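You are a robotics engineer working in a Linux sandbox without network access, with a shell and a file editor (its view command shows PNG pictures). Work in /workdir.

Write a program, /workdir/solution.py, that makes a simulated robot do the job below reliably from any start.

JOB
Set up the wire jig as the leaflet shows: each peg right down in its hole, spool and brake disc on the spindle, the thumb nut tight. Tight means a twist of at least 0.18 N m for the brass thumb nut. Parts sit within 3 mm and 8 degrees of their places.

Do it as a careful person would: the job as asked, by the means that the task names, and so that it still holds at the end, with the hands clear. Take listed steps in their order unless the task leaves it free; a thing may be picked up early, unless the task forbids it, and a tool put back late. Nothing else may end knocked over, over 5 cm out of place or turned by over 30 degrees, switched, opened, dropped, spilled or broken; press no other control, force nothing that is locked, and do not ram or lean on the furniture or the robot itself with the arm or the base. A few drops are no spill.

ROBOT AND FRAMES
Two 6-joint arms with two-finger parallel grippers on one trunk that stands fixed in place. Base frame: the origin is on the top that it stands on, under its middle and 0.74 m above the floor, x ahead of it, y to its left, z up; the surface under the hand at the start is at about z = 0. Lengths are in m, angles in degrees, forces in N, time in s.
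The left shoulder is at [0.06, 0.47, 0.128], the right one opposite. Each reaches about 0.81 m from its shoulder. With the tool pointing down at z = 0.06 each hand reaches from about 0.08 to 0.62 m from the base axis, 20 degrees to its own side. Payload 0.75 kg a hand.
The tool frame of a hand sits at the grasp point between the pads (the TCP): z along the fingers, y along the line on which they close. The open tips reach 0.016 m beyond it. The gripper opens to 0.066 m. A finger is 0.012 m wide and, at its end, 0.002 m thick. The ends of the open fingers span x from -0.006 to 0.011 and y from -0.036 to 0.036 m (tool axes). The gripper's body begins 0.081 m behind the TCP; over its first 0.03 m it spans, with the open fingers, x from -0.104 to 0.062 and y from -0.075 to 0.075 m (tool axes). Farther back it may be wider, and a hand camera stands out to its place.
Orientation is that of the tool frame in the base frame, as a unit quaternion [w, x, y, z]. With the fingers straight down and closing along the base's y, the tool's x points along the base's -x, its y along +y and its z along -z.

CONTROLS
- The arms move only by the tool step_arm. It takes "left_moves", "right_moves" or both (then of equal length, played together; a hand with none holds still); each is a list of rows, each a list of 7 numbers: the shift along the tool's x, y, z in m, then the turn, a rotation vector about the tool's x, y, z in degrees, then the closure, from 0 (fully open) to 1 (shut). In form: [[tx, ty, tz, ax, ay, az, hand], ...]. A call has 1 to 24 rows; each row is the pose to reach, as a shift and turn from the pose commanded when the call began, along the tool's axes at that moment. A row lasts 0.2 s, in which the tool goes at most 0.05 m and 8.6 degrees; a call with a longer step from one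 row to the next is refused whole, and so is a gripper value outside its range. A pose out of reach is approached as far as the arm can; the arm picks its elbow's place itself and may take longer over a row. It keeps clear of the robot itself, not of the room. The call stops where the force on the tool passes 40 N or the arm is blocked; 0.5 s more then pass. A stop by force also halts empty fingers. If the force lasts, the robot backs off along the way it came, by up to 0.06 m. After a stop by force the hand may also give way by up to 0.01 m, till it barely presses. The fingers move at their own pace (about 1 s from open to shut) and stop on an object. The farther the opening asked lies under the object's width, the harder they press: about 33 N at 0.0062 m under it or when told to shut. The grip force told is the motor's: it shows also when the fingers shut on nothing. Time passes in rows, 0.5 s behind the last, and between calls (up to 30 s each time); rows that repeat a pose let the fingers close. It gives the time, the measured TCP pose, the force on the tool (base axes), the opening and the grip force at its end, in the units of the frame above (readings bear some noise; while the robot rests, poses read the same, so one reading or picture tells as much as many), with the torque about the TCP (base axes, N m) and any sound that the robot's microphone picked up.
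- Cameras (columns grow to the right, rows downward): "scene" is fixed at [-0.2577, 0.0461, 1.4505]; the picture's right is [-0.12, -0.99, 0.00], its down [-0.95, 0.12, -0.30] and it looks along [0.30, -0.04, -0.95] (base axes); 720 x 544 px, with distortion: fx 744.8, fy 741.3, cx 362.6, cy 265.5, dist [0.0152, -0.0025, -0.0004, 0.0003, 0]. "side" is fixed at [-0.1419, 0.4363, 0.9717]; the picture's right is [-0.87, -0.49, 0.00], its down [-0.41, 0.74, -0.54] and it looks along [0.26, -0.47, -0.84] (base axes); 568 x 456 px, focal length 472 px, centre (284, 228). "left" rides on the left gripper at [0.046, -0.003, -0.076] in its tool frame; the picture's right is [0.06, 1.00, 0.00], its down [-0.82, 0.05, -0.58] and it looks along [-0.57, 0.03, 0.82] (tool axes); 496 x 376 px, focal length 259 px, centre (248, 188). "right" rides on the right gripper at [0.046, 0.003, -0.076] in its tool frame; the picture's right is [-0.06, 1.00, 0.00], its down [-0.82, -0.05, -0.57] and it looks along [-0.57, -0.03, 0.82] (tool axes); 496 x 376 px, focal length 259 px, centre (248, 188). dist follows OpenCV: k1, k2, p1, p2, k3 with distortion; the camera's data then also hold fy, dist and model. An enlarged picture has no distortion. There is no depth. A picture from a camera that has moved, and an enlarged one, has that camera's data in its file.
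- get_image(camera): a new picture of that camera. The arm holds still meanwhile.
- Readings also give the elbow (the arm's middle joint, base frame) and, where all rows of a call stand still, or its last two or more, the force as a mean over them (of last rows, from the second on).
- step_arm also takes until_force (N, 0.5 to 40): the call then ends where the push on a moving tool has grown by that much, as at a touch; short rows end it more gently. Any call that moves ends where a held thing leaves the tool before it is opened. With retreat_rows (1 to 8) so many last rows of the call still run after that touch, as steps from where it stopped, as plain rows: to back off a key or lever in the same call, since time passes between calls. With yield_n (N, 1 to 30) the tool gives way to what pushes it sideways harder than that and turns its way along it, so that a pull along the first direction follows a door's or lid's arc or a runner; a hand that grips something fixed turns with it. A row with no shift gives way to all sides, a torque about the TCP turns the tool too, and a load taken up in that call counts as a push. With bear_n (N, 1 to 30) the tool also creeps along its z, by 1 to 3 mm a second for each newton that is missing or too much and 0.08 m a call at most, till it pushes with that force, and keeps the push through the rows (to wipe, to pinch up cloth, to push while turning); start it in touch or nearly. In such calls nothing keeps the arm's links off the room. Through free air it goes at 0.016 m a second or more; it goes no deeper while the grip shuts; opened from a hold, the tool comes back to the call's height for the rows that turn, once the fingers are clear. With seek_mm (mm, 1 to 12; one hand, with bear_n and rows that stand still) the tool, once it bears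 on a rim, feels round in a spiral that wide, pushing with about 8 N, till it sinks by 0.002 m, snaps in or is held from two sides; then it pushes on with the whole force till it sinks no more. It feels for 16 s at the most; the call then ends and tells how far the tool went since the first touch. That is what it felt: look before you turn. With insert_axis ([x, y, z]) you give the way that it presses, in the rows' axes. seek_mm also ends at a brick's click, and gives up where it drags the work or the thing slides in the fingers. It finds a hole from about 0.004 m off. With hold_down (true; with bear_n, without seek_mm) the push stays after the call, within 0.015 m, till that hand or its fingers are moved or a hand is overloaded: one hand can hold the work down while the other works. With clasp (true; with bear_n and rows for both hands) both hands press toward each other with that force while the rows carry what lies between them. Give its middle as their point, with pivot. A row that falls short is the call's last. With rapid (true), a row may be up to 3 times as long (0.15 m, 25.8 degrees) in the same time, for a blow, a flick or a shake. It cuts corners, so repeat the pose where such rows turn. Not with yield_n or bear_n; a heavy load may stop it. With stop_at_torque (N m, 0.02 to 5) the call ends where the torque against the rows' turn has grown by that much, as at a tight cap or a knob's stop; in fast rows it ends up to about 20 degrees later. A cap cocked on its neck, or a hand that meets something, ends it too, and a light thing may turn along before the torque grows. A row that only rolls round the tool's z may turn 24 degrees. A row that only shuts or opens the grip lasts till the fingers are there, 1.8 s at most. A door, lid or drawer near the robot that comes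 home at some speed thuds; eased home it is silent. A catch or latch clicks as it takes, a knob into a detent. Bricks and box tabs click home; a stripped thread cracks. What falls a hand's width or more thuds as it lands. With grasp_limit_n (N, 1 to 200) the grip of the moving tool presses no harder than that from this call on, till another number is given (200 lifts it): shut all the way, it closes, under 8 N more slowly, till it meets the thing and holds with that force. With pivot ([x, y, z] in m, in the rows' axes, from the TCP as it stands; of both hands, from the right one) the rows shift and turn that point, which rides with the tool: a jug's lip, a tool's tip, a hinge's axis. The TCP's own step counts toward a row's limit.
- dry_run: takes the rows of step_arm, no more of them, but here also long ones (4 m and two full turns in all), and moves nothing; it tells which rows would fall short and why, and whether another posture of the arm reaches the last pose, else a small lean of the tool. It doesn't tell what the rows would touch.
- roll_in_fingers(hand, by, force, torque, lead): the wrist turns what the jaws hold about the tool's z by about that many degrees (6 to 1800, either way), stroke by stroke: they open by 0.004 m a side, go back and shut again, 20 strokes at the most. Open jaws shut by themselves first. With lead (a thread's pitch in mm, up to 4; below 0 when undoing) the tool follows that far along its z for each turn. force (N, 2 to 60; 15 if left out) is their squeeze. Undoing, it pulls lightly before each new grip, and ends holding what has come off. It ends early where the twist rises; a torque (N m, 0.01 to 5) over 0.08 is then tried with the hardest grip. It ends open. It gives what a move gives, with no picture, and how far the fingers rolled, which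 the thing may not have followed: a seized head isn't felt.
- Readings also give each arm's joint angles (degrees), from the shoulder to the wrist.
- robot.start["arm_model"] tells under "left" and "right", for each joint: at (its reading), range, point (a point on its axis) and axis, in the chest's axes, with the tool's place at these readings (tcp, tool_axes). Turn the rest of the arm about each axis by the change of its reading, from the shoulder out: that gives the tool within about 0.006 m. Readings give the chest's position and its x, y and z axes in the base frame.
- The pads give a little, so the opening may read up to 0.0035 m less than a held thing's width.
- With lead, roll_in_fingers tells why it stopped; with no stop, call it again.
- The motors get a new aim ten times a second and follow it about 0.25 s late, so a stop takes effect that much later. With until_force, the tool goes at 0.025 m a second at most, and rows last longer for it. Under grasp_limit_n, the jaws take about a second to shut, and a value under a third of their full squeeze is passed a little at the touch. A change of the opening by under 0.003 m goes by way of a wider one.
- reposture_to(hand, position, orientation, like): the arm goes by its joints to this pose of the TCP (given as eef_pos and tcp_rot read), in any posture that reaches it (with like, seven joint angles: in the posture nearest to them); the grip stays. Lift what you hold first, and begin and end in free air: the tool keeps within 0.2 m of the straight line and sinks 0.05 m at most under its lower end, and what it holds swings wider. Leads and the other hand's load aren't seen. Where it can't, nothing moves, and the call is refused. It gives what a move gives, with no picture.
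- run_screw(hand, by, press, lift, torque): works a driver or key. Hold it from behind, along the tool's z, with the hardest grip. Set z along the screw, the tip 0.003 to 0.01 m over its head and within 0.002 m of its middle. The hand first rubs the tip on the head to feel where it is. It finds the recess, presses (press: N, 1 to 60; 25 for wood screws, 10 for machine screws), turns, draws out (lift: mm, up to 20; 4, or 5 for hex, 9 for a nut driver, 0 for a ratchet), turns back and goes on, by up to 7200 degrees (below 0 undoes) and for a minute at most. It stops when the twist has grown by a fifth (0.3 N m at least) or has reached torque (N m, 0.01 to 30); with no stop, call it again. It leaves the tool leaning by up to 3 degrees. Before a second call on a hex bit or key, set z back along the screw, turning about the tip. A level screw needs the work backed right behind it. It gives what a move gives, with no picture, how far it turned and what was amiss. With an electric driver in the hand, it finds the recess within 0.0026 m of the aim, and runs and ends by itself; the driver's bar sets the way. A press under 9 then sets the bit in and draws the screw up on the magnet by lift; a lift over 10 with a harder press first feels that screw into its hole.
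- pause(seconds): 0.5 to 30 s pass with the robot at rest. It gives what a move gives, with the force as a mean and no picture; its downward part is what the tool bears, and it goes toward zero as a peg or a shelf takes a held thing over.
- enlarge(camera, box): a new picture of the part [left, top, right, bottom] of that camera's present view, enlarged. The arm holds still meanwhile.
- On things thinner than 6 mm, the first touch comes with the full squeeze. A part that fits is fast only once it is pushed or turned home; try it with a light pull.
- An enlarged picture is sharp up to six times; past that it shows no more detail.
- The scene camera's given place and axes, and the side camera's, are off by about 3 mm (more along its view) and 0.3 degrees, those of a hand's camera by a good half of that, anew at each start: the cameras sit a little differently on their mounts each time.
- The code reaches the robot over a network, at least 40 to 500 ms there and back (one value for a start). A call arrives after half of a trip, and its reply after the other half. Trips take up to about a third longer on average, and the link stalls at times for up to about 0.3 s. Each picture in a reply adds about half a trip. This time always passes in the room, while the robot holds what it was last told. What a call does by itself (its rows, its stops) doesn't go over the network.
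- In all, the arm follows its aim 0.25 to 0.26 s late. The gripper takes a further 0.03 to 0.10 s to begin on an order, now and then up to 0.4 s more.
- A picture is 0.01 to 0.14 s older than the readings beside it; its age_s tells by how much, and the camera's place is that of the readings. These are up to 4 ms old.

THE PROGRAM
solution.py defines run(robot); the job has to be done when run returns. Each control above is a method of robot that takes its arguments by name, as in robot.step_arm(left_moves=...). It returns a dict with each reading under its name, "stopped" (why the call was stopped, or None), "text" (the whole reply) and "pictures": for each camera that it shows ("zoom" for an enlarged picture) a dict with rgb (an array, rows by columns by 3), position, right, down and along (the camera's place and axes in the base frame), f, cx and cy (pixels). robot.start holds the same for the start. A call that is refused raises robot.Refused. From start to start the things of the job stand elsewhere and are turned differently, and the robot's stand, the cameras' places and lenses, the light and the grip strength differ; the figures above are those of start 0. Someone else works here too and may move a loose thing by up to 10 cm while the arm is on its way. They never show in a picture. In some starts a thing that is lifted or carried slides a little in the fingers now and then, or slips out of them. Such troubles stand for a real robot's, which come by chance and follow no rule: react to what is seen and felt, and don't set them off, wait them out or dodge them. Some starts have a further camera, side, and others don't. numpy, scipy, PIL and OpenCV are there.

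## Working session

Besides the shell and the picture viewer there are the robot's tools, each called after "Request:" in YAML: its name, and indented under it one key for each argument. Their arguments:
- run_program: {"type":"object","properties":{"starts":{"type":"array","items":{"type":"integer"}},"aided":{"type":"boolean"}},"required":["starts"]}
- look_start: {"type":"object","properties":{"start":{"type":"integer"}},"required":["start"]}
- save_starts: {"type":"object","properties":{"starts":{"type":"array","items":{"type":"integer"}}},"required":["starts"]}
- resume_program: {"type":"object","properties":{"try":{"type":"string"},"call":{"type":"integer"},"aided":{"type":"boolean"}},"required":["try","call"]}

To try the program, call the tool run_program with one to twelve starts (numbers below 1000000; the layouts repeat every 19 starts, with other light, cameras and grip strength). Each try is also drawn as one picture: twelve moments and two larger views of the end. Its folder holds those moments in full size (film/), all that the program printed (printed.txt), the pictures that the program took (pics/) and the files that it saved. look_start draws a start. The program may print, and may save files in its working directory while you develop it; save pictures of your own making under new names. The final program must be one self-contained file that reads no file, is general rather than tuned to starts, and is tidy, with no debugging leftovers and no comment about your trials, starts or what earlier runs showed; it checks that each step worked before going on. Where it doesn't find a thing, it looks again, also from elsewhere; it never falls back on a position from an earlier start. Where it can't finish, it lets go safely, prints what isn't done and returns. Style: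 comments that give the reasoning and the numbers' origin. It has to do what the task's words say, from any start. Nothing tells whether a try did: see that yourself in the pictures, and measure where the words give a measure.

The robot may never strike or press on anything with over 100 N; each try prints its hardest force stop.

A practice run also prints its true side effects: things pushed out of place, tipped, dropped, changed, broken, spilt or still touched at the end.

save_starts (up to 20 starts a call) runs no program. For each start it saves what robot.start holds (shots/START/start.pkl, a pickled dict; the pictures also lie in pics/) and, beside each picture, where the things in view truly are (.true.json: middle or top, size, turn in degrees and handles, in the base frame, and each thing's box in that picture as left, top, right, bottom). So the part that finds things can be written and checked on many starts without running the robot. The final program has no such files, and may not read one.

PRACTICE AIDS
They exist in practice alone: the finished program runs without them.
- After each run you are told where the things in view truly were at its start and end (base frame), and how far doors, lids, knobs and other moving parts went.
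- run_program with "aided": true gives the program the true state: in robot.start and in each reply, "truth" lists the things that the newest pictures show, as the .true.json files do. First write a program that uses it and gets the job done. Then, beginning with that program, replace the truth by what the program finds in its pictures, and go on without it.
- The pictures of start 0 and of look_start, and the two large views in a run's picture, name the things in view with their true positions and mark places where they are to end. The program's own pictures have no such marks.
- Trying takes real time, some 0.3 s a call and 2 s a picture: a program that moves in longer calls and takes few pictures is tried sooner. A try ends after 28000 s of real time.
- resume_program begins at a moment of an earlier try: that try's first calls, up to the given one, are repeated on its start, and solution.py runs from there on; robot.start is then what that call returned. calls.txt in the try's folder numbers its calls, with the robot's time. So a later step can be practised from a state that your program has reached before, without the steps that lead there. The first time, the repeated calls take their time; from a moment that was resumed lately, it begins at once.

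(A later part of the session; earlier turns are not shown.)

```bash
cd /workdir/dev; cat src/50_job.py; cat src/60_run.py; cat dbg.py run.py build.sh
```

```text
class Job:
    def __init__(self, robot):
        self.robot = robot
        self.bench = Bench([Chain(robot.start, side).shoulder for side in ("left", "right")])
        self.hands = [Hand(robot, side, self.bench) for side in ("left", "right")]
        self.fixed = {name: View(robot.start["pictures"][name]) for name in ("scene", "side")
                      if name in robot.start["pictures"] and name not in IGNORE}
        self.steps, self.misses = [], 0     # the steps are Parts at their seats, in the leaflet's order

    def enlarge(self, camera, box):
        picture = ask(self.robot, "enlarge", camera=camera, box=box)["pictures"]["zoom"]
        LOG.append(dict(kind='scene', pic=picture, tag=TAG[0], camera=camera))  # DBG
        return View(picture)

    def overview(self, camera="scene"):
        """The table from above at 0.7 mm a pixel, joined from a fixed camera's ninths."""
        for hand in self.hands:
            hand.park()
        whole, views = self.fixed[camera], []
        table = whole.project(box_points([*AREA[0], 0], [*AREA[1], 0], 0.04))
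        for corner in box_points([0, 0, 0], [0.64, 0.64, 0], 0.33)[:, :2]:
            low, high = corner * whole.size, (corner + 0.36) * whole.size
            if ((table > low) & (table < high)).all(1).sum() > 8:
                views.append(self.enlarge(camera, [float(v) for v in (*low, *high)]))
        return self.bench.veil(from_above(views, *AREA, 0.7 * MM), [link for hand in self.hands for link in hand.links()])

    def from_hand(self, hand, point):
        """The table round a point from above, joined from the quarters of a hand's camera."""
        hand.closure = 0.0
        if not hand.face(point, 0.3, lean=-25 * DEG):
            return None
        size = hand.frame(hand.blank).size
        views = [hand.look([float(v) for v in (*(corner * size), *((corner + 0.54) * size))])
                 for corner in box_points([0, 0, 0], [0.46, 0.46, 0], 1)[:, :2]]
        return self.bench.veil(from_above(views, point[:2] - 0.2, point[:2] + 0.2, 0.7 * MM), [])

    def use(self, hand, calibrated=True):
        for other in self.hands:
            if other is not hand:
                other.park()
        if calibrated and len(hand.sightings) < 3:
            TAG[0] = 'calibrate'  # DBG
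            hand.calibrate()
            dbg('errors', hand.side, hand.errors[:6] / DEG, hand.errors[12:15] * 1e3)  # DBG
        return hand

    def nearest_hand(self, point):
        return min(self.hands, key=lambda hand: apart(hand.chain.shoulder, point))

    # ---- what is to be done

    def seek_jig(self):
        """The trunk's head may hide the jig from the scene camera; then the others look."""
        for camera in list(self.fixed)[1:]:
            if (jig := find_jig(self.overview(camera))) is not None:
                return jig
        for point in sorted(SEARCH_POINTS, key=lambda point: abs(point[1])):
            for hand in self.hands:
                plan = self.from_hand(self.use(hand, calibrated=False), point)
                if plan is not None and (jig := find_jig(plan)) is not None:
                    return jig
        raise Trouble("the jig isn't to be found")

    def anchor(self, plan):
        """A slanting view, or one from an arm whose errors are unknown, places the jig only to
        1 or 2 cm. Seen from it, the arms' feet then seem displaced; it is moved till they aren't.
        The scene camera has errors of its own, so it is also moved by what a part seems off there."""
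        def move_jig(move):
            bench.jig = move @ bench.jig
            for hand in self.hands:
                hand.reckon(move)
            dbg('anchor', bench.jig[:3, 3] * 1e3, math.atan2(bench.jig[1, 0], bench.jig[0, 0]) / DEG)  # DBG

        bench, feet = self.bench, np.array([self.use(hand).chain.shoulder for hand in self.hands])
        for _ in range(3):
            move_jig(level_fit(feet + [at_height(hand.errors[12:14], 0) for hand in self.hands], feet))
        bench.take_in(plan, [BLACK, RED, DISC])
        for part in bench.loose[:4]:
            if part in bench.loose and (seen := self.inspect(part, 0.024)):
                move_jig(upright(at_height(part.middle - seen.middle, 0)))
                break
        bench.loose = []

    def panel_views(self, leaflets):
        """Enlarged views of the leaflet's last picture, each with the leaflet's pose in it."""
        def box(view, leaflet):
            panel = apply(leaflet, PANEL.points)
            return view.box_round(np.vstack([panel + 0.015, panel - 0.015]))

        for camera, leaflet in leaflets.items():
            yield self.enlarge(camera, box(self.fixed[camera], leaflet)), leaflet
        for hand in self.hands[::-1]:
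            middle = apply(self.bench.leaflet, [0, 0.12, 0])
            if self.use(hand).face(middle, 0.36, -0.6 * hand.bearing(middle), 15 * DEG):
                view = hand.look()
                if (leaflet := find_leaflet(view)) is not None:
                    self.bench.leaflet = leaflet
                    yield hand.look(box(view, leaflet)), leaflet

    def prepare(self):
        """Find the leaflet and the jig, read the pattern, list the steps and the loose parts."""
        bench = self.bench
        TAG[0] = 'prepare'  # DBG
        leaflets = {camera: T for camera, view in self.fixed.items() if (T := find_leaflet(view)) is not None}
        if 'leaflet' in IGNORE: leaflets = {}  # DBG
        bench.leaflet = next(iter(leaflets.values()), None)
        plan = self.overview()
        jig = find_jig(plan)
        bench.jig = self.seek_jig() if jig is None else jig
        if bench.leaflet is None:       # till it is found, it is taken to stand right behind the jig
            bench.leaflet = pose(LEAFLET_AXES, at_height(bench.jig[:3, 3] + [0.11, 0, 0], LEAFLET_Z))
        if jig is None:
            self.anchor(plan)
        pattern = next(filter(None, (read_pattern(*sight) for sight in self.panel_views(leaflets))), None)
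        if pattern is None:
            raise Trouble("the leaflet can't be read")
        dbg('pattern', {k: v.name[0] for k, v in pattern.items()}, bench.jig[:3, 3] * 1e3)  # DBG
        self.steps = [Part(kind, upright(bench.holes[hole])) for kind in PEGS for hole in pattern if pattern[hole] is kind]
        height = COLLAR_Z
        for kind in (SPOOL, DISC, NUT):
            self.steps.append(Part(kind, upright(at_height(bench.spindle[:3, 3], height))))
            height += kind.height
        for _ in self.searches(plan):       # a part that isn't listed couldn't be kept clear of
            if not bench.lacking(self.wanted(), LIKELY):
                break

    def wanted(self):
        return [step.kind for step in self.steps if step not in self.bench.fitted]

    # ---- finding the parts

    def searches(self, plan, sought=()):
        """List the loose parts anew from an overview, then add what the hands' cameras show,
        first where most was hidden. Yields after each view."""
        def shown(point):
            return plan.shows(plan.project(point + box_points([-0.1, -0.1, 0], [0.1, 0.1, 0], 0.02))).mean()

        def take_in(view):      # a standing look-alike that fails from close by mustn't hide a fallen part
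            bench.take_in(view, self.wanted(), sought if self.misses > 1 else ())

        bench = self.bench
        TAG[0] = 'search'  # DBG
        bench.loose = [part for part in bench.loose if not plan.shows(plan.project(part.kind.corners(part.T, 0))).all()]
        take_in(plan)
        yield
        for point in sorted(SEARCH_POINTS, key=shown):
            close = self.from_hand(self.use(self.nearest_hand(point)), point)
            if close is not None:
                take_in(close)
                yield

    def inspect(self, part, reach=0.014):
        """Look at a listed part from close by, and correct or drop its entry."""
        hand, seen = self.use(self.nearest_hand(part.middle)), None
        TAG[0] = 'locate'  # DBG
        hand.closure = 0.0
        if hand.face(part.middle, 0.17, (0, 60, -60)[self.misses % 3] * DEG):
            seen = self.bench.identify(hand.close_up(part.kind, part.T, reach + 0.01), part, reach)
        self.misses = 0 if seen else self.misses + 1        # the next look is from another side
        self.bench.correct(part, seen)
        return seen

    def locate(self, kind):
        """A loose part of the kind. While any part is lost it could be in the way, so the table is
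        looked over first, and one that has fallen on the jig is taken before the others."""
        def best_listed(tries):
            for _ in range(tries):
                parts = [part for part in self.bench.loose if part.kind is kind]
                if parts and (seen := self.inspect(max(parts, key=urgency))):
                    return seen
            return None

        def urgency(part):
            return part.score + 0.3 * (self.bench.level(part.middle) == PLATE_Z)

        if not self.bench.lacking(self.wanted(), LIKELY) and (seen := best_listed(1)):
            return seen
        for _ in self.searches(self.overview(), [kind]):
            if seen := best_listed(4):
                return seen
        raise Trouble(f"no {kind.name} is to be found")

    # ---- fitting them

    def best_plan(self, part, targets):
        plans = [hand.plan(part, target) for target in targets for hand in self.hands]
        return min(filter(None, plans), key=lambda plan: plan.cost, default=None)

    def route(self, part, seat):
        """A Plan to take a part to its seat. Failing a handy one (a fallen part has to be taken
        askew), it is first stood in a free hole or on the table, or else laid down anew."""
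        kind, bench = part.kind, self.bench
        direct = self.best_plan(part, [seat])
        if direct and (direct.cost < 3.6 or stands(part.T)):
            return direct
        clearing = next(place for place in bench.clearings(part.middle) if apart(place, part.middle) > 0.02)
        standing = [upright(clearing)]
        if kind in PEGS:
            gaps = bench.gaps(bench.holes + 0.012 * UP, but=[part], slabs=False)
            standing = [upright(hole) for hole in bench.holes[gaps > 0.018][np.argsort(-gaps[gaps > 0.018])[:8]]
                        if apart(hole, part.middle) > 0.01]
        plan = min(filter(None, [direct, self.best_plan(part, standing)]), key=lambda plan: plan.cost, default=None)
        if plan:
            return plan
        options = []
        for target in [lying(kind, k * math.pi / 4, clearing) for k in range(8)]:
            first = self.best_plan(part, [target])
            second = first and self.best_plan(Part(kind, target), [seat, *standing[:2]])
            options += [(first.cost + second.cost, first)] if second else []
        if options:
            return min(options, key=lambda option: option[0])[1]
        place = at_height(part.middle, bench.level(part.middle))
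        plan = self.best_plan(part, [shifted(part.T, clearing - place)])
        if plan is None:
            raise Trouble(f"the {kind.name} can't be reached as it lies")
        return plan

    def fit(self, step):
        """Take a part to its seat; where need be, by way of up to three other places."""
        kind, bench = step.kind, self.bench
        for _ in range(4):
            part = self.locate(kind)
            _, hand, hold, taken, put = self.route(part, step.T)
            self.use(hand)
            TAG[0] = 'pick'  # DBG
            hand.grasp(part, hold, taken)
            bench.loose.remove(part)
            hand.rise()
            hand.check_grip()
            TAG[0] = 'thread'  # DBG
            home = np.allclose(put[:3, 3], step.T[:3, 3])
            if kind in PEGS and stands(put):
                hand.thread(put, -kind.tip[2])
            elif home:
                start = shifted(put, THREAD_RUN * (kind is NUT) * UP)
                hand.thread(start, COLLAR_Z + SPINDLE.height - start[2, 3])
                if kind is NUT:
                    hand.screw_down(put)
            else:
                hand.set_down(put)
            hand.release()
            if home:
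                return hand
            bench.loose.append(Part(kind, put))
        raise Trouble(f"no good grip on the {kind.name} was found")

    def drive_home(self, step, height):
        """Take a part that is in its place but not down, or not tight, and finish it."""
        part = Part(step.kind, shifted(step.T, height * UP))
        plan = self.best_plan(part, [part.T])
        if plan is None:
            raise Trouble(f"the {step.kind.name} can't be reached")
        hand, seat = self.use(plan.hand), shifted(plan.taken, -height * UP)
        hand.grasp(part, plan.hold, plan.taken)
        if step.kind is NUT:
            hand.screw_down(seat)
        else:
            hand.push_home(seat)
        hand.release()
        return hand

    def height_over(self, step, hand=None):
        """How far above its seat the part is, or None if it isn't there. The hand that has just
        let it go looks first; a bad sign is checked from two other sides."""
        TAG[0] = 'verify'  # DBG
        turns = (0, 55) if hand is None else (None, 0, 55)
        hand, heights = self.use(hand or self.hands[step.kind not in PEGS]), []
        for turn in turns:
            hand.closure = 0.0
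            if turn is None or hand.face(step.middle, 0.17, turn * DEG, 10 * DEG):
                hand.sight()
                height = hand.height_over(step)
                if height is not None and height < DOWN:
                    return height
                heights += [] if height is None else [height]
        return min(heights, default=None)

    def put_aside(self, hand):
        """Set what the hand holds down on a clear place, turned as it is."""
        hand.rise(0.065)
        kind, T = hand.held.kind, hand.T @ hand.held.T
        place = self.bench.clearings(T[:3, 3])[0]
        T = shifted(T, place - at_height(T[:3, 3], kind.corners(T, 0)[:, 2].min()))
        hand.set_down(T)
        self.bench.loose.append(Part(kind, T))

    def let_go(self):
        """After trouble: put down what a hand still holds, and get the hands up."""
        for hand in self.hands:
            if hand.held is not None and hand.holds(hand.held.kind):
                with reported():
                    self.put_aside(hand)
            hand.held = None
            if hand.closure > 0.9 or hand.T[2, 3] < 0.09:
                with reported():
                    hand.release()

    def do(self, step, fresh=True):
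        """Up to four attempts at a step, each from what is then seen at its seat."""
        for attempt in range(4):
            with reported():
                dbg('==', step.kind.name, attempt, max(h.reply['time'] for h in self.hands))  # DBG
                hand, height = None, None if fresh and not attempt else self.height_over(step)
                if height is None:
                    hand = self.fit(step)
                elif height >= DOWN or step.kind is NUT:
                    hand = self.drive_home(step, height)
                if hand is not None:
                    height = self.height_over(step, hand)
                if height is not None and height < DOWN:
                    self.bench.fitted.append(step)
                    return True
            self.let_go()
        return False

    def work(self):
        """The steps in their order. Nothing goes on the spindle over a missing part. What later
        work may have disturbed is looked at once more."""
        fitted = self.bench.fitted
        for step in self.steps:
            if not self.do(step) and step.kind not in PEGS:
                break
        for step in [step for step in fitted if step.kind in PEGS]:
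            height = self.height_over(step, self.hands[0])
            if height is None or height >= DOWN:
                fitted.remove(step)
                self.do(step, fresh=False)
def run(robot):
    job = Job(robot)
    with reported():
        job.prepare()
        job.work()
    job.let_go()
    for hand in job.hands:
        with reported():
            hand.park()
    if not job.steps:
        print("Not done: no part was fitted.")
    elif job.wanted():
        print("Not done:", ", ".join(kind.name for kind in job.wanted()))
    else:
        print("All parts are seen in their places, and the thumb nut is tight.")
# ---- development logging
import pickle as _pickle, time as _time
LOG = []
def keep_view(arm, view, picture):
    LOG.append(dict(kind='pic', side=arm.side, pic=picture, T=view.T.copy(), tool=arm.T, q=arm.q.copy(), width=arm.width, hidden=view.hidden, cam=arm.camera, tag=TAG[0], time=arm.reply['time']))
def keep_move(arm, before, aims, options):
    LOG.append(dict(kind='move', side=arm.side, before=before, aim0=arm.aim.copy(), aims=np.array(aims), q=arm.q.copy(), T=arm.T, options=options, tag=TAG[0], r={k: v for k, v in arm.reply.items() if k != 'pictures'}))
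TAG = ['']
def dbg(*a):
    print(*[np.array2string(x, precision=2, suppress_small=True, max_line_width=200) if isinstance(x, np.ndarray) else (f'{x:.2f}' if isinstance(x, float) else x) for x in a], flush=True, file=_OUT[0] if _OUT else None)
def save_log():
    _pickle.dump(LOG, open('log.pkl', 'wb'))
COL, SPOTS, NODES = [], [], []
_OUT = []
IGNORE = ()
_run = run
def run(robot):
  _OUT.append(open('dbg.txt','w'))
  try: _run(robot)
  finally: save_log()
#!/bin/bash
# usage: build.sh [extra file]  -> dev build with debug lines
cd /workdir/dev
( for f in src/*.py; do cat $f; echo; echo; done; cat dbg.py 2>/dev/null; [ -n "$1" ] && cat $1 ) > lib.py
cp lib.py ../solution.py
```

```bash
cd /workdir/dev; cat src/10_geom.py src/30_arm.py; cat b9.py; cat b10.py; cat b6.py; cat ed.py
```

```text
UP = np.array([0.0, 0.0, 1.0])


def rot(v):
    """Rotation matrix of a rotation vector (Rodrigues' formula)."""
    x, y, z = v
    a = math.sqrt(x * x + y * y + z * z)
    if a < 1e-12:
        return np.eye(3)
    k = np.array([[0, -z, y], [z, 0, -x], [-y, x, 0]]) / a
    return np.eye(3) + math.sin(a) * k + (1 - math.cos(a)) * k @ k


def rotvec(R):
    return Rotation.from_matrix(R).as_rotvec()


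def pose(R, p):
    T = np.eye(4)
    T[:3, :3], T[:3, 3] = R, p
    return T


def inverse(T):
    return pose(T[:3, :3].T, -T[:3, :3].T @ T[:3, 3])


def apply(T, points):
    return np.asarray(points) @ T[:3, :3].T + T[:3, 3]


def shifted(T, d):
    return pose(T[:3, :3], T[:3, 3] + d)


def unit(v):
    return np.asarray(v, float) / np.linalg.norm(v)


def heading(angle):
    return np.array([math.cos(angle), math.sin(angle), 0.0])


def ring(count):
    return np.array([heading(2 * math.pi * k / count) for k in range(count)])


def wrap(angle):
    return (angle + math.pi) % (2 * math.pi) - math.pi


def at_height(p, z):
    return np.array([p[0], p[1], z])


def apart(a, b):
    """Level distance of two points."""
    return math.hypot(a[0] - b[0], a[1] - b[1])


def angle_between(a, b):
    return math.acos(np.clip(unit(a) @ unit(b), -1, 1))


def fingers_down(yaw, lean=0.0):
    """Tool axes with the camera looking along `yaw`; a positive lean points the
    fingers that way too, so that the camera's side is the lower one."""
    return rot([0, 0, yaw]) @ rot([0, -lean, 0]) @ np.diag([-1.0, 1.0, -1.0])


def between(A, B, t):
    w = rotvec(B[:3, :3] @ A[:3, :3].T)
    return pose(rot(w * t) @ A[:3, :3], A[:3, 3] + t * (B[:3, 3] - A[:3, 3]))


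def level_fit(points, marks):
    """The level shift and turn that lays the points best on the marks."""
    a, b = points - points.mean(0), marks - marks.mean(0)
    R = rot([0, 0, math.atan2(np.cross(a, b)[:, 2].sum(), (a * b).sum())])
    return pose(R, marks.mean(0) - R @ points.mean(0))


def rod(a, b, radius):
    """A cylinder from a to b, as (frame, radius, bottom, top)."""
    a, b = sorted(np.array([a, b], float), key=lambda end: end[2])
    turn = np.cross(UP, unit(b - a)) / np.sinc(angle_between(b - a, UP) / math.pi)
    return pose(rot(turn), a), radius, 0.0, np.linalg.norm(b - a)


def spin(angle):
    return pose(rot([0, 0, angle]), np.zeros(3))


def upright(place):
    return pose(np.eye(3), place)


def stands(T):
    return T[2, 2] > 0.9


def tipped(T):
    return abs(T[2, 2]) < 0.9


def box_points(low, high, spacing):
    ticks = [np.linspace(a, b, math.ceil((b - a) / spacing) + 1) for a, b in zip(low, high)]
    return np.stack(np.meshgrid(*ticks), -1).reshape(-1, 3)
class Chain:
    """The arm's kinematics as the motors read them, from robot.start["arm_model"]."""

    def __init__(self, start, side):
        model = start["arm_model"][side]
        self.used = [k for k, axis in enumerate(model["axis"]) if any(axis)]
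        chest = pose(np.array(start["chest axes"]).T, start["chest position"])
        self.at = np.radians(model["at"])[self.used]
        self.limits = np.radians(model["range"])[self.used]
        self.points = apply(chest, np.array(model["point"])[self.used])
        self.axes = [unit(chest[:3, :3] @ model["axis"][k]) for k in self.used]
        axes = Rotation.from_matrix(np.array(model["tool_axes"]).T).as_matrix()
        self.tool = chest @ pose(axes, model["tcp"])
        self.shoulder = self.points[1]

    def frames(self, q):
        """The tool's pose, and a point on each joint's axis with that axis."""
        G, points, axes = np.eye(4), [], []
        for axis, point, turn in zip(self.axes, self.points, q - self.at):
            axes.append(G[:3, :3] @ axis)
            points.append(G[:3, :3] @ point + G[:3, 3])
            R = rot(axis * turn)
            G = G @ pose(R, point - R @ point)
        return G @ self.tool, np.array(points), np.array(axes)

    def forward(self, q):
        return self.frames(q)[0]

    def solve(self, T, q):
        """Joint angles near q that give the pose T, or None (Newton's method)."""
        for _ in range(25):
            F, points, axes = self.frames(q)
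            error = np.r_[T[:3, 3] - F[:3, 3], rotvec(T[:3, :3] @ F[:3, :3].T)]
            if np.abs(error).max() < 1e-5:
                return q
            J = np.vstack([np.cross(axes, F[:3, 3] - points).T, axes.T])
            step = np.linalg.solve(J.T @ J + 1e-6 * np.eye(6), J.T @ error)
            q = q + step * min(1, 0.5 / np.abs(step).max())
        return None

    def posture(self, T):
        """The elbow-up posture for the pose T, or None if it isn't well within reach."""
        wrist = T[:3, 3] - WRIST_TO_TCP * T[:3, 2]
        if not NEAR_REACH < np.linalg.norm(wrist - self.shoulder) < FAR_REACH:
            return None
        q = np.radians([0.0, 10.0, 85.0, 0.0, 85.0, 0.0])
        for joint, way in ((0, wrist - self.shoulder), (5, -T[:3, 0])):
            F, _, axes = self.frames(q)
            now = F[:3, 3] - self.shoulder if joint == 0 else -F[:3, 0]
            q[joint] += wrap(math.atan2(way[1], way[0]) - math.atan2(now[1], now[0])) * np.sign(axes[joint][2])
        q = self.solve(T, q)
        return None if q is None else wrap(q)

    def allows(self, q, margin):
        """Whether the joints are that far from their limits, and the wrist isn't near straight,
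        where two of its joints would swing wildly."""
        return (q > self.limits[:, 0] + margin).all() and (q < self.limits[:, 1] - margin).all() and q[4] > 8 * DEG + margin


class Arm:
    """One arm. All poses that go in and out are true ones, in the jig's world: the
    difference from the readings is learnt from what the hand's camera sees."""

    # Spread of the unknowns: 6 joint zeros, the camera's place and turn on the hand, the
    # arm's place in the scene camera's world, and the droop of 4 joints per metre of lever.
    PRIOR = np.r_[[3 * DEG] * 6, [2 * MM] * 3, [0.2 * DEG] * 3, 10 * MM, 10 * MM, 2 * MM,
                  1.5 * DEG, 1.5 * DEG, 3 * DEG, 3 * DEG]

    def __init__(self, robot, side):
        self.robot, self.side = robot, side
        self.chain = Chain(robot.start, side)
        self.mount = inverse(self.chain.tool) @ View(robot.start["pictures"][side]).T
        self.errors, self.sightings = np.zeros(len(self.PRIOR)), []
        self.note(robot.start)
        self.aim, self.friction, self.rested = self.q + SAG, FRICTION, False
        self.closure = 0.0
        self.blank = robot.start["pictures"][side]

    def note(self, reply):
        """Keep the readings of a reply. The pose is told more finely than the joints."""
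        self.reply, side = reply, self.side
        w, x, y, z = reply[side + "_tcp_rot"]
        T = pose(Rotation.from_quat([x, y, z, w]).as_matrix(), reply[side + "_eef_pos"])
        told = np.radians(reply[side + "_joint angles"])[self.chain.used]
        fine = self.chain.solve(T, told)
        self.q = told if fine is None or np.abs(fine - told).max() > DEG else fine
        self.width = reply[side + "_grip_width"]
        return reply

    # ---- readings and truth

    def levers(self, q):
        """The lever of the hand's weight about each of the four middle joints."""
        T, points, axes = self.chain.frames(q)
        return np.cross(axes, T[:3, 3] - 0.6 * WRIST_TO_TCP * T[:3, 2] - points)[1:5, 2]

    def joint_errors(self, q):
        return self.errors[:6] + np.r_[0, self.errors[15:] * self.levers(q), 0]

    def true_pose(self, q):
        return shifted(self.chain.forward(q + self.joint_errors(q)), self.errors[12:15])

    @property
    def T(self):
        return self.true_pose(self.q)

    @property
    def camera(self):
        """The camera's true pose in the tool's frame."""
        return pose(rot(self.errors[9:12]) @ self.mount[:3, :3], self.mount[:3, 3] + self.errors[6:9])

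    def joints_for(self, T, near=None):
        """The joint readings at which the tool truly has the pose T, or None."""
        T = shifted(T, -self.errors[12:15])
        q = self.chain.posture(T) if near is None else self.chain.solve(T, near + self.joint_errors(near))
        if q is None:
            return None
        q = q - self.joint_errors(q - self.joint_errors(q))
        return q if self.chain.allows(q, LIMIT_MARGIN if near is None else DEG) else None

    def learn(self, C, weight):
        """Take in that the camera now truly has the pose C; `weight` is the inverse of that
        pose's covariance."""
        self.sightings.append((self.q.copy(), self.levers(self.q), C, weight))
        self.reckon()

    def reckon(self, move=np.eye(4)):
        """Fit the errors to all sightings (Gauss-Newton), after a move of the plate they refer to."""
        self.sightings = [(q, levers, move @ seen, W) for q, levers, seen, W in self.sightings]
        for _ in range(3):
            H, g = np.diag(self.PRIOR ** -2), -self.errors * self.PRIOR ** -2
            for q, levers, seen, W in self.sightings:
                T, points, axes = self.chain.frames(q + self.errors[:6] + np.r_[0, self.errors[15:] * levers, 0])
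                model = T @ self.camera
                J = np.zeros((6, len(g)))
                J[:, :6] = np.vstack([np.cross(axes, model[:3, 3] - points).T, axes.T])
                J[:3, 6:9] = J[3:, 9:12] = T[:3, :3]
                J[:3, 12:15] = np.eye(3)
                J[:, 15:] = J[:, 1:5] * levers
                miss = np.r_[seen[:3, 3] - model[:3, 3] - self.errors[12:15],
                             rotvec(seen[:3, :3] @ model[:3, :3].T)]
                H, g = H + J.T @ W @ J, g + J.T @ W @ miss
            self.errors = self.errors + np.linalg.solve(H, g)

    def links(self):
        """Upper arm, forearm and hand as rods."""
        T, joints, _ = self.chain.frames(self.q)
        return [rod(joints[1], joints[2], 0.04), rod(joints[2], joints[4], 0.04), rod(joints[4], T[:3, 3], 0.06)]

    # ---- seeing

    def frame(self, picture):
        """A View of a picture of this hand, at the camera's true pose, the fingers masked."""
        view = View(picture)
        view.T = self.camera
        for sign in (1, -1):
            view.hide((FINGER_OUTLINE + [0, self.width / 2, 0]) * [1, sign, 1])
        view.T = self.T @ self.camera
        return view

    def look(self, box=None):
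        """A new picture; with a box, that part of it enlarged."""
        if not self.rested:
            self.note(ask(self.robot, "pause", seconds=0.5))    # the joints creep a little after a move
            self.rested = True
        if box is None:
            picture = ask(self.robot, "get_image", camera=self.side)["pictures"][self.side]
        else:
            picture = ask(self.robot, "enlarge", camera=self.side, box=box)["pictures"]["zoom"]
        view = self.frame(picture)
        keep_view(self, view, picture)  # DBG
        return view

    # ---- moving

    def send(self, aims, **options):
        """One step_arm call through these joint aims. Rows count from the pose last commanded."""
        origin = inverse(self.chain.forward(self.aim))
        rows = []
        for aim in aims:
            D = origin @ self.chain.forward(aim)
            rows.append([float(v) for v in (*D[:3, 3], *np.degrees(rotvec(D[:3, :3])), self.closure)])
        before = self.q
        reply = self.note(ask(self.robot, "step_arm", **{self.side + "_moves": rows}, **options))
        self.rested = False
        keep_move(self, before, aims, options)  # DBG
        self.aim = np.array(aims[-1])
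        if reply["stopped"]:
            self.aim = self.q.copy()      # a stop makes the measured pose the commanded one
            raise Trouble(f"the {self.side} arm was stopped: {reply['stopped']}")
        if "out of reach" in reply["text"]:
            self.aim = self.q + SAG       # the last pose that it could reach is the commanded one
            raise Trouble(f"the {self.side} arm fell short")

    def rows_between(self, a, b):
        """Aims from a to b, halved till each step fits in a row."""
        D = inverse(self.chain.forward(a)) @ self.chain.forward(b)
        if np.linalg.norm(D[:3, 3]) < ROW_SHIFT and np.linalg.norm(rotvec(D[:3, :3])) < ROW_TURN:
            return [b]
        return self.rows_between(a, (a + b) / 2) + self.rows_between((a + b) / 2, b)

    def follow(self, path, free=True, **options):
        """Move through these joint readings. A joint moves only once its aim leads it by its
        friction, so each aim is put that far ahead, in the way that the joint has to go."""
        aims, aim, q = [], self.aim.copy(), self.q.copy()
        way, run = np.zeros(6), np.zeros(6)
        for goal in path:
            moving = np.abs(goal - q) > STILL
            new = np.where(moving, np.sign(goal - q), way)
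            run = np.where(new == way, run, 0) + np.where(moving, np.abs(goal - q), 0)
            way, q = new, np.where(moving, goal, q)
            ahead = q + SAG + way * self.friction
            aims += self.rows_between(aim, ahead)
            aim = ahead
        for k in range(0, len(aims), MOST_ROWS):
            self.send(aims[k:k + MOST_ROWS], **options)
        if free:
            # The commanded pose is never told; a joint's miss shows how far the reckoning is off.
            self.aim = self.aim + ADAPT * (self.q - q)
            beyond = np.clip((self.q - q) * way, -0.5 * DEG, 0.5 * DEG) * (run > 0.5 * DEG)
            self.friction = np.clip(self.friction - 0.04 * beyond, 0.5 * FRICTION, 2 * FRICTION)

    def line(self, goal, step):
        """Joint readings along the straight line to a true pose, a row per `step`."""
        here, path = self.T, [self.q]
        n = math.ceil(max(np.linalg.norm(here[:3, 3] - goal[:3, 3]) / step,
                          np.linalg.norm(rotvec(here[:3, :3].T @ goal[:3, :3])) / (0.7 * ROW_TURN), 1))
        for k in range(1, n + 1):
            path.append(self.joints_for(between(here, goal, k / n), path[-1]))
            if path[-1] is None:
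                raise Trouble("the arm doesn't reach there")
        return path[1:]

    def slide(self, goal, step=0.015, **options):
        self.follow(self.line(goal, step), **options)

    def miss(self, goal, point):
        """How far a point of the tool is from where the goal pose has it."""
        return apply(goal, point) - apply(self.T, point)

    def settle(self, goal, point, tolerance, tries=4):
        """Correct until a point of the tool is where the goal pose has it, within `tolerance`
        sideways and twice that in height."""
        for _ in range(tries):
            miss = self.miss(goal, point)
            if math.hypot(*miss[:2]) < tolerance and abs(miss[2]) < 2 * tolerance:
                break
            self.slide(goal)

    def grip(self, width, **options):
        """Open or shut the fingers to that width, with the arm still."""
        self.closure = float(np.clip(1 - width / FULL_OPENING, 0, 1))
        self.send([self.aim] * 2, **options)

    def relax(self):
        """Stop pressing: aim each joint at where it is."""
        self.send(self.rows_between(self.aim, self.q + SAG) + [self.q + SAG])

    def roll(self, angle, pace=22 * DEG, **options):
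        """Turn the wrist alone to that reading, by `pace` a row at most (24 degrees are allowed)."""
        aim = np.r_[self.aim[:5], angle]
        self.send(np.linspace(self.aim, aim, math.ceil(abs(angle - self.aim[5]) / pace) + 2)[1:], **options)

    def resisted(self, angle, twist):
        """Roll on as slowly as one call allows; True if it ended as the twist grew by that much."""
        try:
            self.roll(angle, (abs(angle - self.aim[5]) + DEG) / (MOST_ROWS - 1), stop_at_torque=twist)
        except Trouble:
            if "torque" not in (self.reply["stopped"] or ""):
                raise
            return True
        return False


class Trouble(Exception):
    """A step didn't work; the caller lets go safely and tries again."""


@contextmanager
def reported():
    """Trouble ends the block, is printed, and the work goes on after it."""
    try:
        yield
    except Trouble as trouble:
        print(f"Trouble: {trouble}.")
        dbg("TROUBLE", str(trouble))  # DBG


def ask(robot, control, **arguments):
    """Call one of the robot's controls; a refusal is trouble like any other."""
    try:
        return getattr(robot, control)(**arguments)
    except robot.Refused as refusal:
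        raise Trouble(f"{control} was refused: {refusal}") from None
from fake import *
lib._OUT.append(open('/dev/null','w'))
NAMES={'large black peg':BLACK,'medium red peg':RED,'small white peg':WHITE,'jig wire spool':SPOOL,'brake disc':DISC,'brass thumb nut':NUT}
def show(P): return f"{P.hand.side[0]}{P.cost:.1f}/{math.atan2(-P.hold[0,2],-P.hold[2,2])/DEG:.0f}"
if sys.argv[1]=='x':
    J,B,th=scene('025_start210'); B.fitted=J.steps[:4]; seat=J.steps[4]
    part=Part(RED,on_head(RED,[.1665,.1535,0])); 
    for dy in (0,-.002,-.004):
      p=Part(RED,shifted(part.T,[0,dy,0])); print('gap',box_gap(p.middle[None],*B.slabs()[1])*1e3-9)
      for k in range(4):
        B.loose=[p]
        try: P=J.route(p,seat.T)
        except Trouble as e: print(e); break
        print(show(P),(P.put[:3,3]*1e3).round(),P.put[2,2].round(1))
        if np.allclose(P.put[:3,3],seat.T[:3,3]): break
        p=Part(RED,P.put)
    sys.exit()
for run in sys.argv[1:]:
    J,B,th=scene(run); out=[]
    B.loose=[Part(NAMES[t['name']],upright(at_height(t['centre'],BLOCK_Z if 'peg' in t['name'] else 0))) for t in th if t['name'] in NAMES]
    for st in J.steps:
        c=[p for p in B.loose if p.kind is st.kind]
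        if not c: out.append('?'); continue
        P=J.route(c[0],st.T); out.append(show(P)+('' if np.allclose(P.put[:3,3],st.T[:3,3]) else '*')); B.loose.remove(c[0]); B.fitted.append(st)
    print(run,' '.join(out),flush=True)
from dv import *
import glob,os
S=pickle.load(open('/workdir/shots/0/start.pkl','rb')); C={s:Chain(S,s) for s in('left','right')}
def meas(C,q,w):
    T,j,_=C.frames(q); P=apply(T,hand_points(w)); d=post_gap(P,upright(at_height(C.shoulder,0)),.1,0,.152); k=d.argmin()
    return np.array([d[k],apart(P[k],C.shoulder),P[k,2],*hand_points(w)[k]])*1e3
for d in sorted(glob.glob('/workdir/runs/0[12][9035]_*')):
    run=os.path.basename(d)
    if run[:3] not in('019','020','023','025'): continue
    M=[e for e in load(run) if e['kind']=='move' and e['q'][2]>135*DEG]
    for e in M:
        m=meas(C[e['side']],e['q'],.04)
        if m[0]<8 and 'out of reach' not in e['r']['text']: print(run,e['r']['time'],e['tag'],m.round())
from dv import *
import glob,os
def seg(P,a,b):
    t=np.clip((P-a)@(b-a)/((b-a)@(b-a)),0,1); return np.linalg.norm(P-a-t[:,None]*(b-a),axis=1)
def meas(C,q):
    T,j,_=C.frames(q); P=apply(T,BODY); s=C.shoulder
    ax=np.linspace(j[4],T[:3,3],12)
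    d=seg(P,at_height(s,0),s+.03*UP); k=d.argmin()
    return np.array([d.min(),seg(P,j[1],j[2]).min(),seg(ax,at_height(s,0),s+.03*UP).min(),seg(ax,j[1],j[2]).min(),*BODY[k],P[k,2]])*1e3
S=pickle.load(open('/workdir/shots/0/start.pkl','rb')); C={s:Chain(S,s) for s in('left','right')}
ok=[]
for d in sorted(glob.glob('/workdir/runs/0[12][9035]_*')):
    run=os.path.basename(d)
    if run[:3] not in('019','020','023','025'): continue
    M=[e for e in load(run) if e['kind']=='move']
    for e in M:
        if 'out of reach' in e['r']['text']:
            t=e['r']['text']; print(run,e['r']['time'],meas(C[e['side']],e['q']).round(),t[t.index('can:')+4:][:70].split('\n')[0])
        elif e['q'][2]>135*DEG and run!='025_start209': ok.append(meas(C[e['side']],e['q']))
ok=np.array(ok); print(len(ok)); 
for k in range(4): print(k,ok[np.argsort(ok[:,k])[:4]].round())
def sub(f,a,b,n=1):
    f='/workdir/dev/src/'+f if not f.startswith('/') else f
    s=open(f).read(); assert s.count(a)==n or (n==0 and s.count(a)),(f,a,s.count(a))
    open(f,'w').write(s.replace(a,b))
def block(f,start,end,new):
    f='/workdir/dev/src/'+f
    s=open(f).read(); assert s.count(start)==1,(start,s.count(start)); i=s.index(start); j=s.index(end,i+1) if end else len(s)
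    open(f,'w').write(s[:i]+new+s[j:])
```

```bash
cd /workdir/dev; ./build.sh run.py; python3 b10.py 2>&1 | sort -k4 | head -50; python3 b6.py | head -40
```

```text
025_start209 507.8 pick [   1.  101.  140.   62.   12. -100.]
025_start209 509.0 pick [   1.  101.  140.   62.   12. -100.]
025_start209 510.4 pick [   1.  101.  141.   62.   12. -100.]
019_start7 381.1 pick [   1.  101.  149.   62.   12. -100.]
019_start7 380.3 pick [   1.  101.  150.   62.   12. -100.]
023_start209 500.2 pick [   2.  102.  140.   62.   12. -100.]
023_start209 501.6 pick [   2.  102.  140.   62.   12. -100.]
025_start209 506.7 pick [   2.  102.  140.   62.   12. -100.]
019_start7 386.7 pick [   2.  102.  143.   62.   12. -100.]
025_start216 670.0 pick [   2.  102.  144.   62.   12. -100.]
025_start216 671.3 pick [   2.  102.  144.   62.   12. -100.]
025_start216 667.1 pick [   2.  102.  151.   62.   12. -100.]
019_start7 382.5 pick [   3.  103.  128.   62.   12. -100.]
019_start7 383.5 pick [   3.  103.  128.   62.   12. -100.]
019_start7 385.1 pick [   3.  103.  128.   62.   12. -100.]
023_start209 503.2 pick [   3.  103.  140.   62.   12. -100.]
025_start209 505.6 pick [   3.  103.  141.   62.   12. -100.]
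025_start216 668.8 pick [   3.  103.  142.   62.   12. -100.]
020_start204 374.5 pick [   4.  104.  139.   62.   12. -100.]
020_start204 376.1 pick [   4.  104.  140.   62.   12. -100.]
020_start204 373.5 pick [   5.  105.  139.   62.   12. -100.]
020_start204 64.2 pick [   5.  105.  140.   62.    0. -100.]
020_start204 63.1 pick [   6.  106.  140.   62.    0. -100.]
020_start204 65.4 pick [   6.  106.  140.   62.    0. -100.]
019_start54 458.1 pick [   7.  107.  137.   62.    0. -100.]
020_start204 62.3 pick [   7.  107.  140.   62.    0. -100.]
025_start209 1231.8 pick [  -1.   99.  123.   15.  -75. -111.]
025_start209 1297.3 pick [  -2.   98.  128.   15.  -75. -111.]
025_start216 734.8 pick [  -3.   97.  127.   62.  -12. -100.]
025_start216 735.9 pick [  -3.   97.  127.   62.  -12. -100.]
025_start216 737.9 pick [  -3.   97.  127.   62.  -12. -100.]
023_start210 705.5 pick [  -4.   96.  129.   62.    0. -100.]
025_start216 739.5 pick [  -4.   96.  143.   62.  -12. -100.]
023_start210 709.6 pick [  -5.   95.  128.   62.   12. -100.]
023_start210 706.5 pick [  -5.   95.  130.   62.    0. -100.]
023_start210 707.7 pick [  -6.   94.  129.   62.   12. -100.]
023_start210 711.1 pick [  -6.   94.  144.   62.   12. -100.]
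020_start191 397.2 pick [  -7.   93.  126.   62.   12. -100.]
025_start210 597.3 pick [  -7.   93.  128.   62.    0. -100.]
020_start191 398.2 pick [  -8.   92.  125.   62.   12. -100.]
025_start210 596.4 pick [  -8.   92.  126.   62.    0. -100.]
020_start191 400.0 pick [  -8.   92.  126.   62.   12. -100.]
025_start210 595.4 pick [  -8.   92.  127.   62.    0. -100.]
025_start210 598.7 pick [  -8.   92.  129.   62.    0. -100.]
025_start210 600.6 pick [  -8.   92.  129.   62.    0. -100.]
020_start191 401.6 pick [  -8.   92.  143.   62.    0. -100.]
025_start210 582.1 locate [  0.  99. 152. -30. -75. -81.]
025_start216 672.8 pick [  0. 100. 148.  62.  12. -86.]
025_start209 512.0 pick [  1. 101. 143.  62.  12. -86.]
025_start209 504.1 pick [  1. 101. 150.  62.  12. -86.]
025_start209 1116.4 [ 94.  94. 146. 150.  62. -12. -72. 121.]  row 10 (row 10: the arm would meet the robot's body; short by 0.002 m
025_start209 1120.2 [ 84.  85. 127. 141.  62. -12. -72. 140.]  row 6 (row 6: the arm would meet the robot's body; short by 0.004 m a
025_start209 1122.7 [ 84.  85. 126. 140.  62. -12. -72. 141.]  row 1 (row 1: the arm would meet the robot's body; short by 0.003 m a
025_start209 1123.7 [ 84.  85. 126. 140.  62. -12. -72. 141.]  row 1 (row 1: the arm would meet the robot's body; short by 0.004 m a
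025_start209 1167.2 [ 86.  87. 140. 148.  62. -12. -72. 117.]  row 7 (row 7: the arm would meet the robot's body; short by 0.004 m a
025_start209 1170.3 [ 81.  81. 131. 143.  62. -12. -72. 118.]  row 2 (row 2: the arm would meet the robot's body; short by 0.004 m a
025_start209 1171.5 [ 80.  80. 125. 142.  62. -12. -72. 125.]  row 2 (row 2: the arm would meet the robot's body; short by 0.004 m a
025_start209 1172.6 [ 80.  80. 126. 142.  62. -12. -72. 125.]  row 1 (row 1: the arm would meet the robot's body; short by 0.007 m a
025_start209 1173.7 [ 80.  80. 126. 142.  62. -12. -72. 125.]  row 1 (row 1: the arm would meet the robot's body; short by 0.006 m a
025_start209 1174.7 [ 80.  80. 126. 142.  62. -12. -72. 125.]  row 1 (row 1: the arm would meet the robot's body; short by 0.007 m a
025_start209 1175.7 [ 80.  81. 126. 142.  62. -12. -72. 125.]  row 1 (row 1: the arm would meet the robot's body; short by 0.007 m a
025_start209 1176.7 [ 81.  81. 126. 142.  62. -12. -72. 125.]  row 1 (row 1: the arm would meet the robot's body; short by 0.007 m a
025_start209 1177.7 [ 81.  81. 126. 142.  62. -12. -72. 125.]  row 1 (row 1: the arm would meet the robot's body; short by 0.007 m a
025_start209 1178.7 [ 81.  81. 126. 142.  62. -12. -72. 125.]  row 1 (row 1: the arm would meet the robot's body; short by 0.007 m a
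025_start209 1179.7 [ 81.  81. 126. 142.  62. -12. -72. 125.]  row 1 (row 1: the arm would meet the robot's body; short by 0.006 m a
025_start209 1180.7 [ 81.  81. 127. 143.  62. -12. -72. 125.]  row 1 (row 1: the arm would meet the robot's body; short by 0.008 m a
025_start209 1234.8 [  98.   99.  172.  171.   15.  -75. -111.  104.]  row 2 (row 2: the arm would meet the robot's body; short by 0.009 m a
025_start209 1235.8 [  98.   99.  172.  171.   15.  -75. -111.  104.]  row 1 (row 1: the arm would meet the robot's body; short by 0.003 m a
025_start209 1236.8 [  98.   99.  173.  171.   15.  -75. -111.  104.]  row 1 (row 1: the arm would meet the robot's body; short by 0.004 m a
025_start209 1237.8 [  98.   99.  172.  171.   15.  -75. -111.  104.]  row 1 (row 1: the arm would meet the robot's body; short by 0.004 m a
025_start209 1238.9 [  98.   99.  172.  171.   15.  -75. -111.  104.]  row 1 (row 1: the arm would meet the robot's body; short by 0.003 m a
025_start209 1240.1 [  98.   99.  172.  171.   15.  -75. -111.  104.]  row 2 (row 2: the arm would meet the robot's body; short by 0.005 m a
025_start209 1241.3 [  96.   97.  171.  170.   15.  -75. -111.  108.]  row 2 (row 2: the arm would meet the robot's body; short by 0.008 m a
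025_start209 1242.7 [  96.   96.  170.  170.   15.  -75. -111.  110.]  row 3 (row 3: the arm would meet the robot's body; short by 0.014 m a
025_start209 1243.9 [  95.   95.  169.  169.   15.  -75. -111.  111.]  row 2 (row 2: the arm would meet the robot's body; short by 0.003 m a
025_start209 1245.3 [  94.   94.  168.  168.   15.  -75. -111.  112.]  row 3 (row 3: the arm would meet the robot's body; short by 0.015 m a
025_start209 1300.7 [  98.   99.  173.  172.   15.  -75. -111.  110.]  row 3 (row 3: the arm would meet the robot's body; short by 0.009 m a
025_start209 1301.7 [  98.   98.  172.  172.   15.  -75. -111.  109.]  row 1 (row 1: the arm would meet the robot's body; short by 0.005 m a
025_start209 1302.7 [  98.   98.  172.  171.   15.  -75. -111.  108.]  row 1 (row 1: the arm would meet the robot's body; short by 0.005 m a
025_start209 1303.7 [  98.   98.  172.  171.   15.  -75. -111.  108.]  row 1 (row 1: the arm would meet the robot's body; short by 0.005 m a
025_start209 1304.8 [  98.   98.  172.  171.   15.  -75. -111.  108.]  row 1 (row 1: the arm would meet the robot's body; short by 0.005 m a
025_start209 1306.0 [  97.   98.  172.  171.   15.  -75. -111.  108.]  row 2 (row 2: the arm would meet the robot's body; short by 0.005 m a
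025_start209 1307.2 [  96.   97.  171.  170.   15.  -75. -111.  111.]  row 2 (row 2: the arm would meet the robot's body; short by 0.004 m a
025_start209 1308.4 [  95.   95.  169.  169.   15.  -75. -111.  112.]  row 2 (row 2: the arm would meet the robot's body; short by 0.003 m a
025_start209 1309.7 [  93.   93.  168.  167.   15.  -75. -111.  112.]  row 2 (row 2: the arm would meet the robot's body; short by 0.003 m a
025_start209 1311.0 [  90.   90.  165.  165.   15.  -75. -111.  115.]  row 2 (row 2: the arm would meet the robot's body; short by 0.004 m a
853
0 [[ 76.  82. 151. 152.  30. -75. -81. 159.]
 [ 78.  84. 151. 151.  30.  75. -81. 159.]
 [ 85.  90. 164. 165. -30. -75. -81. 158.]
```

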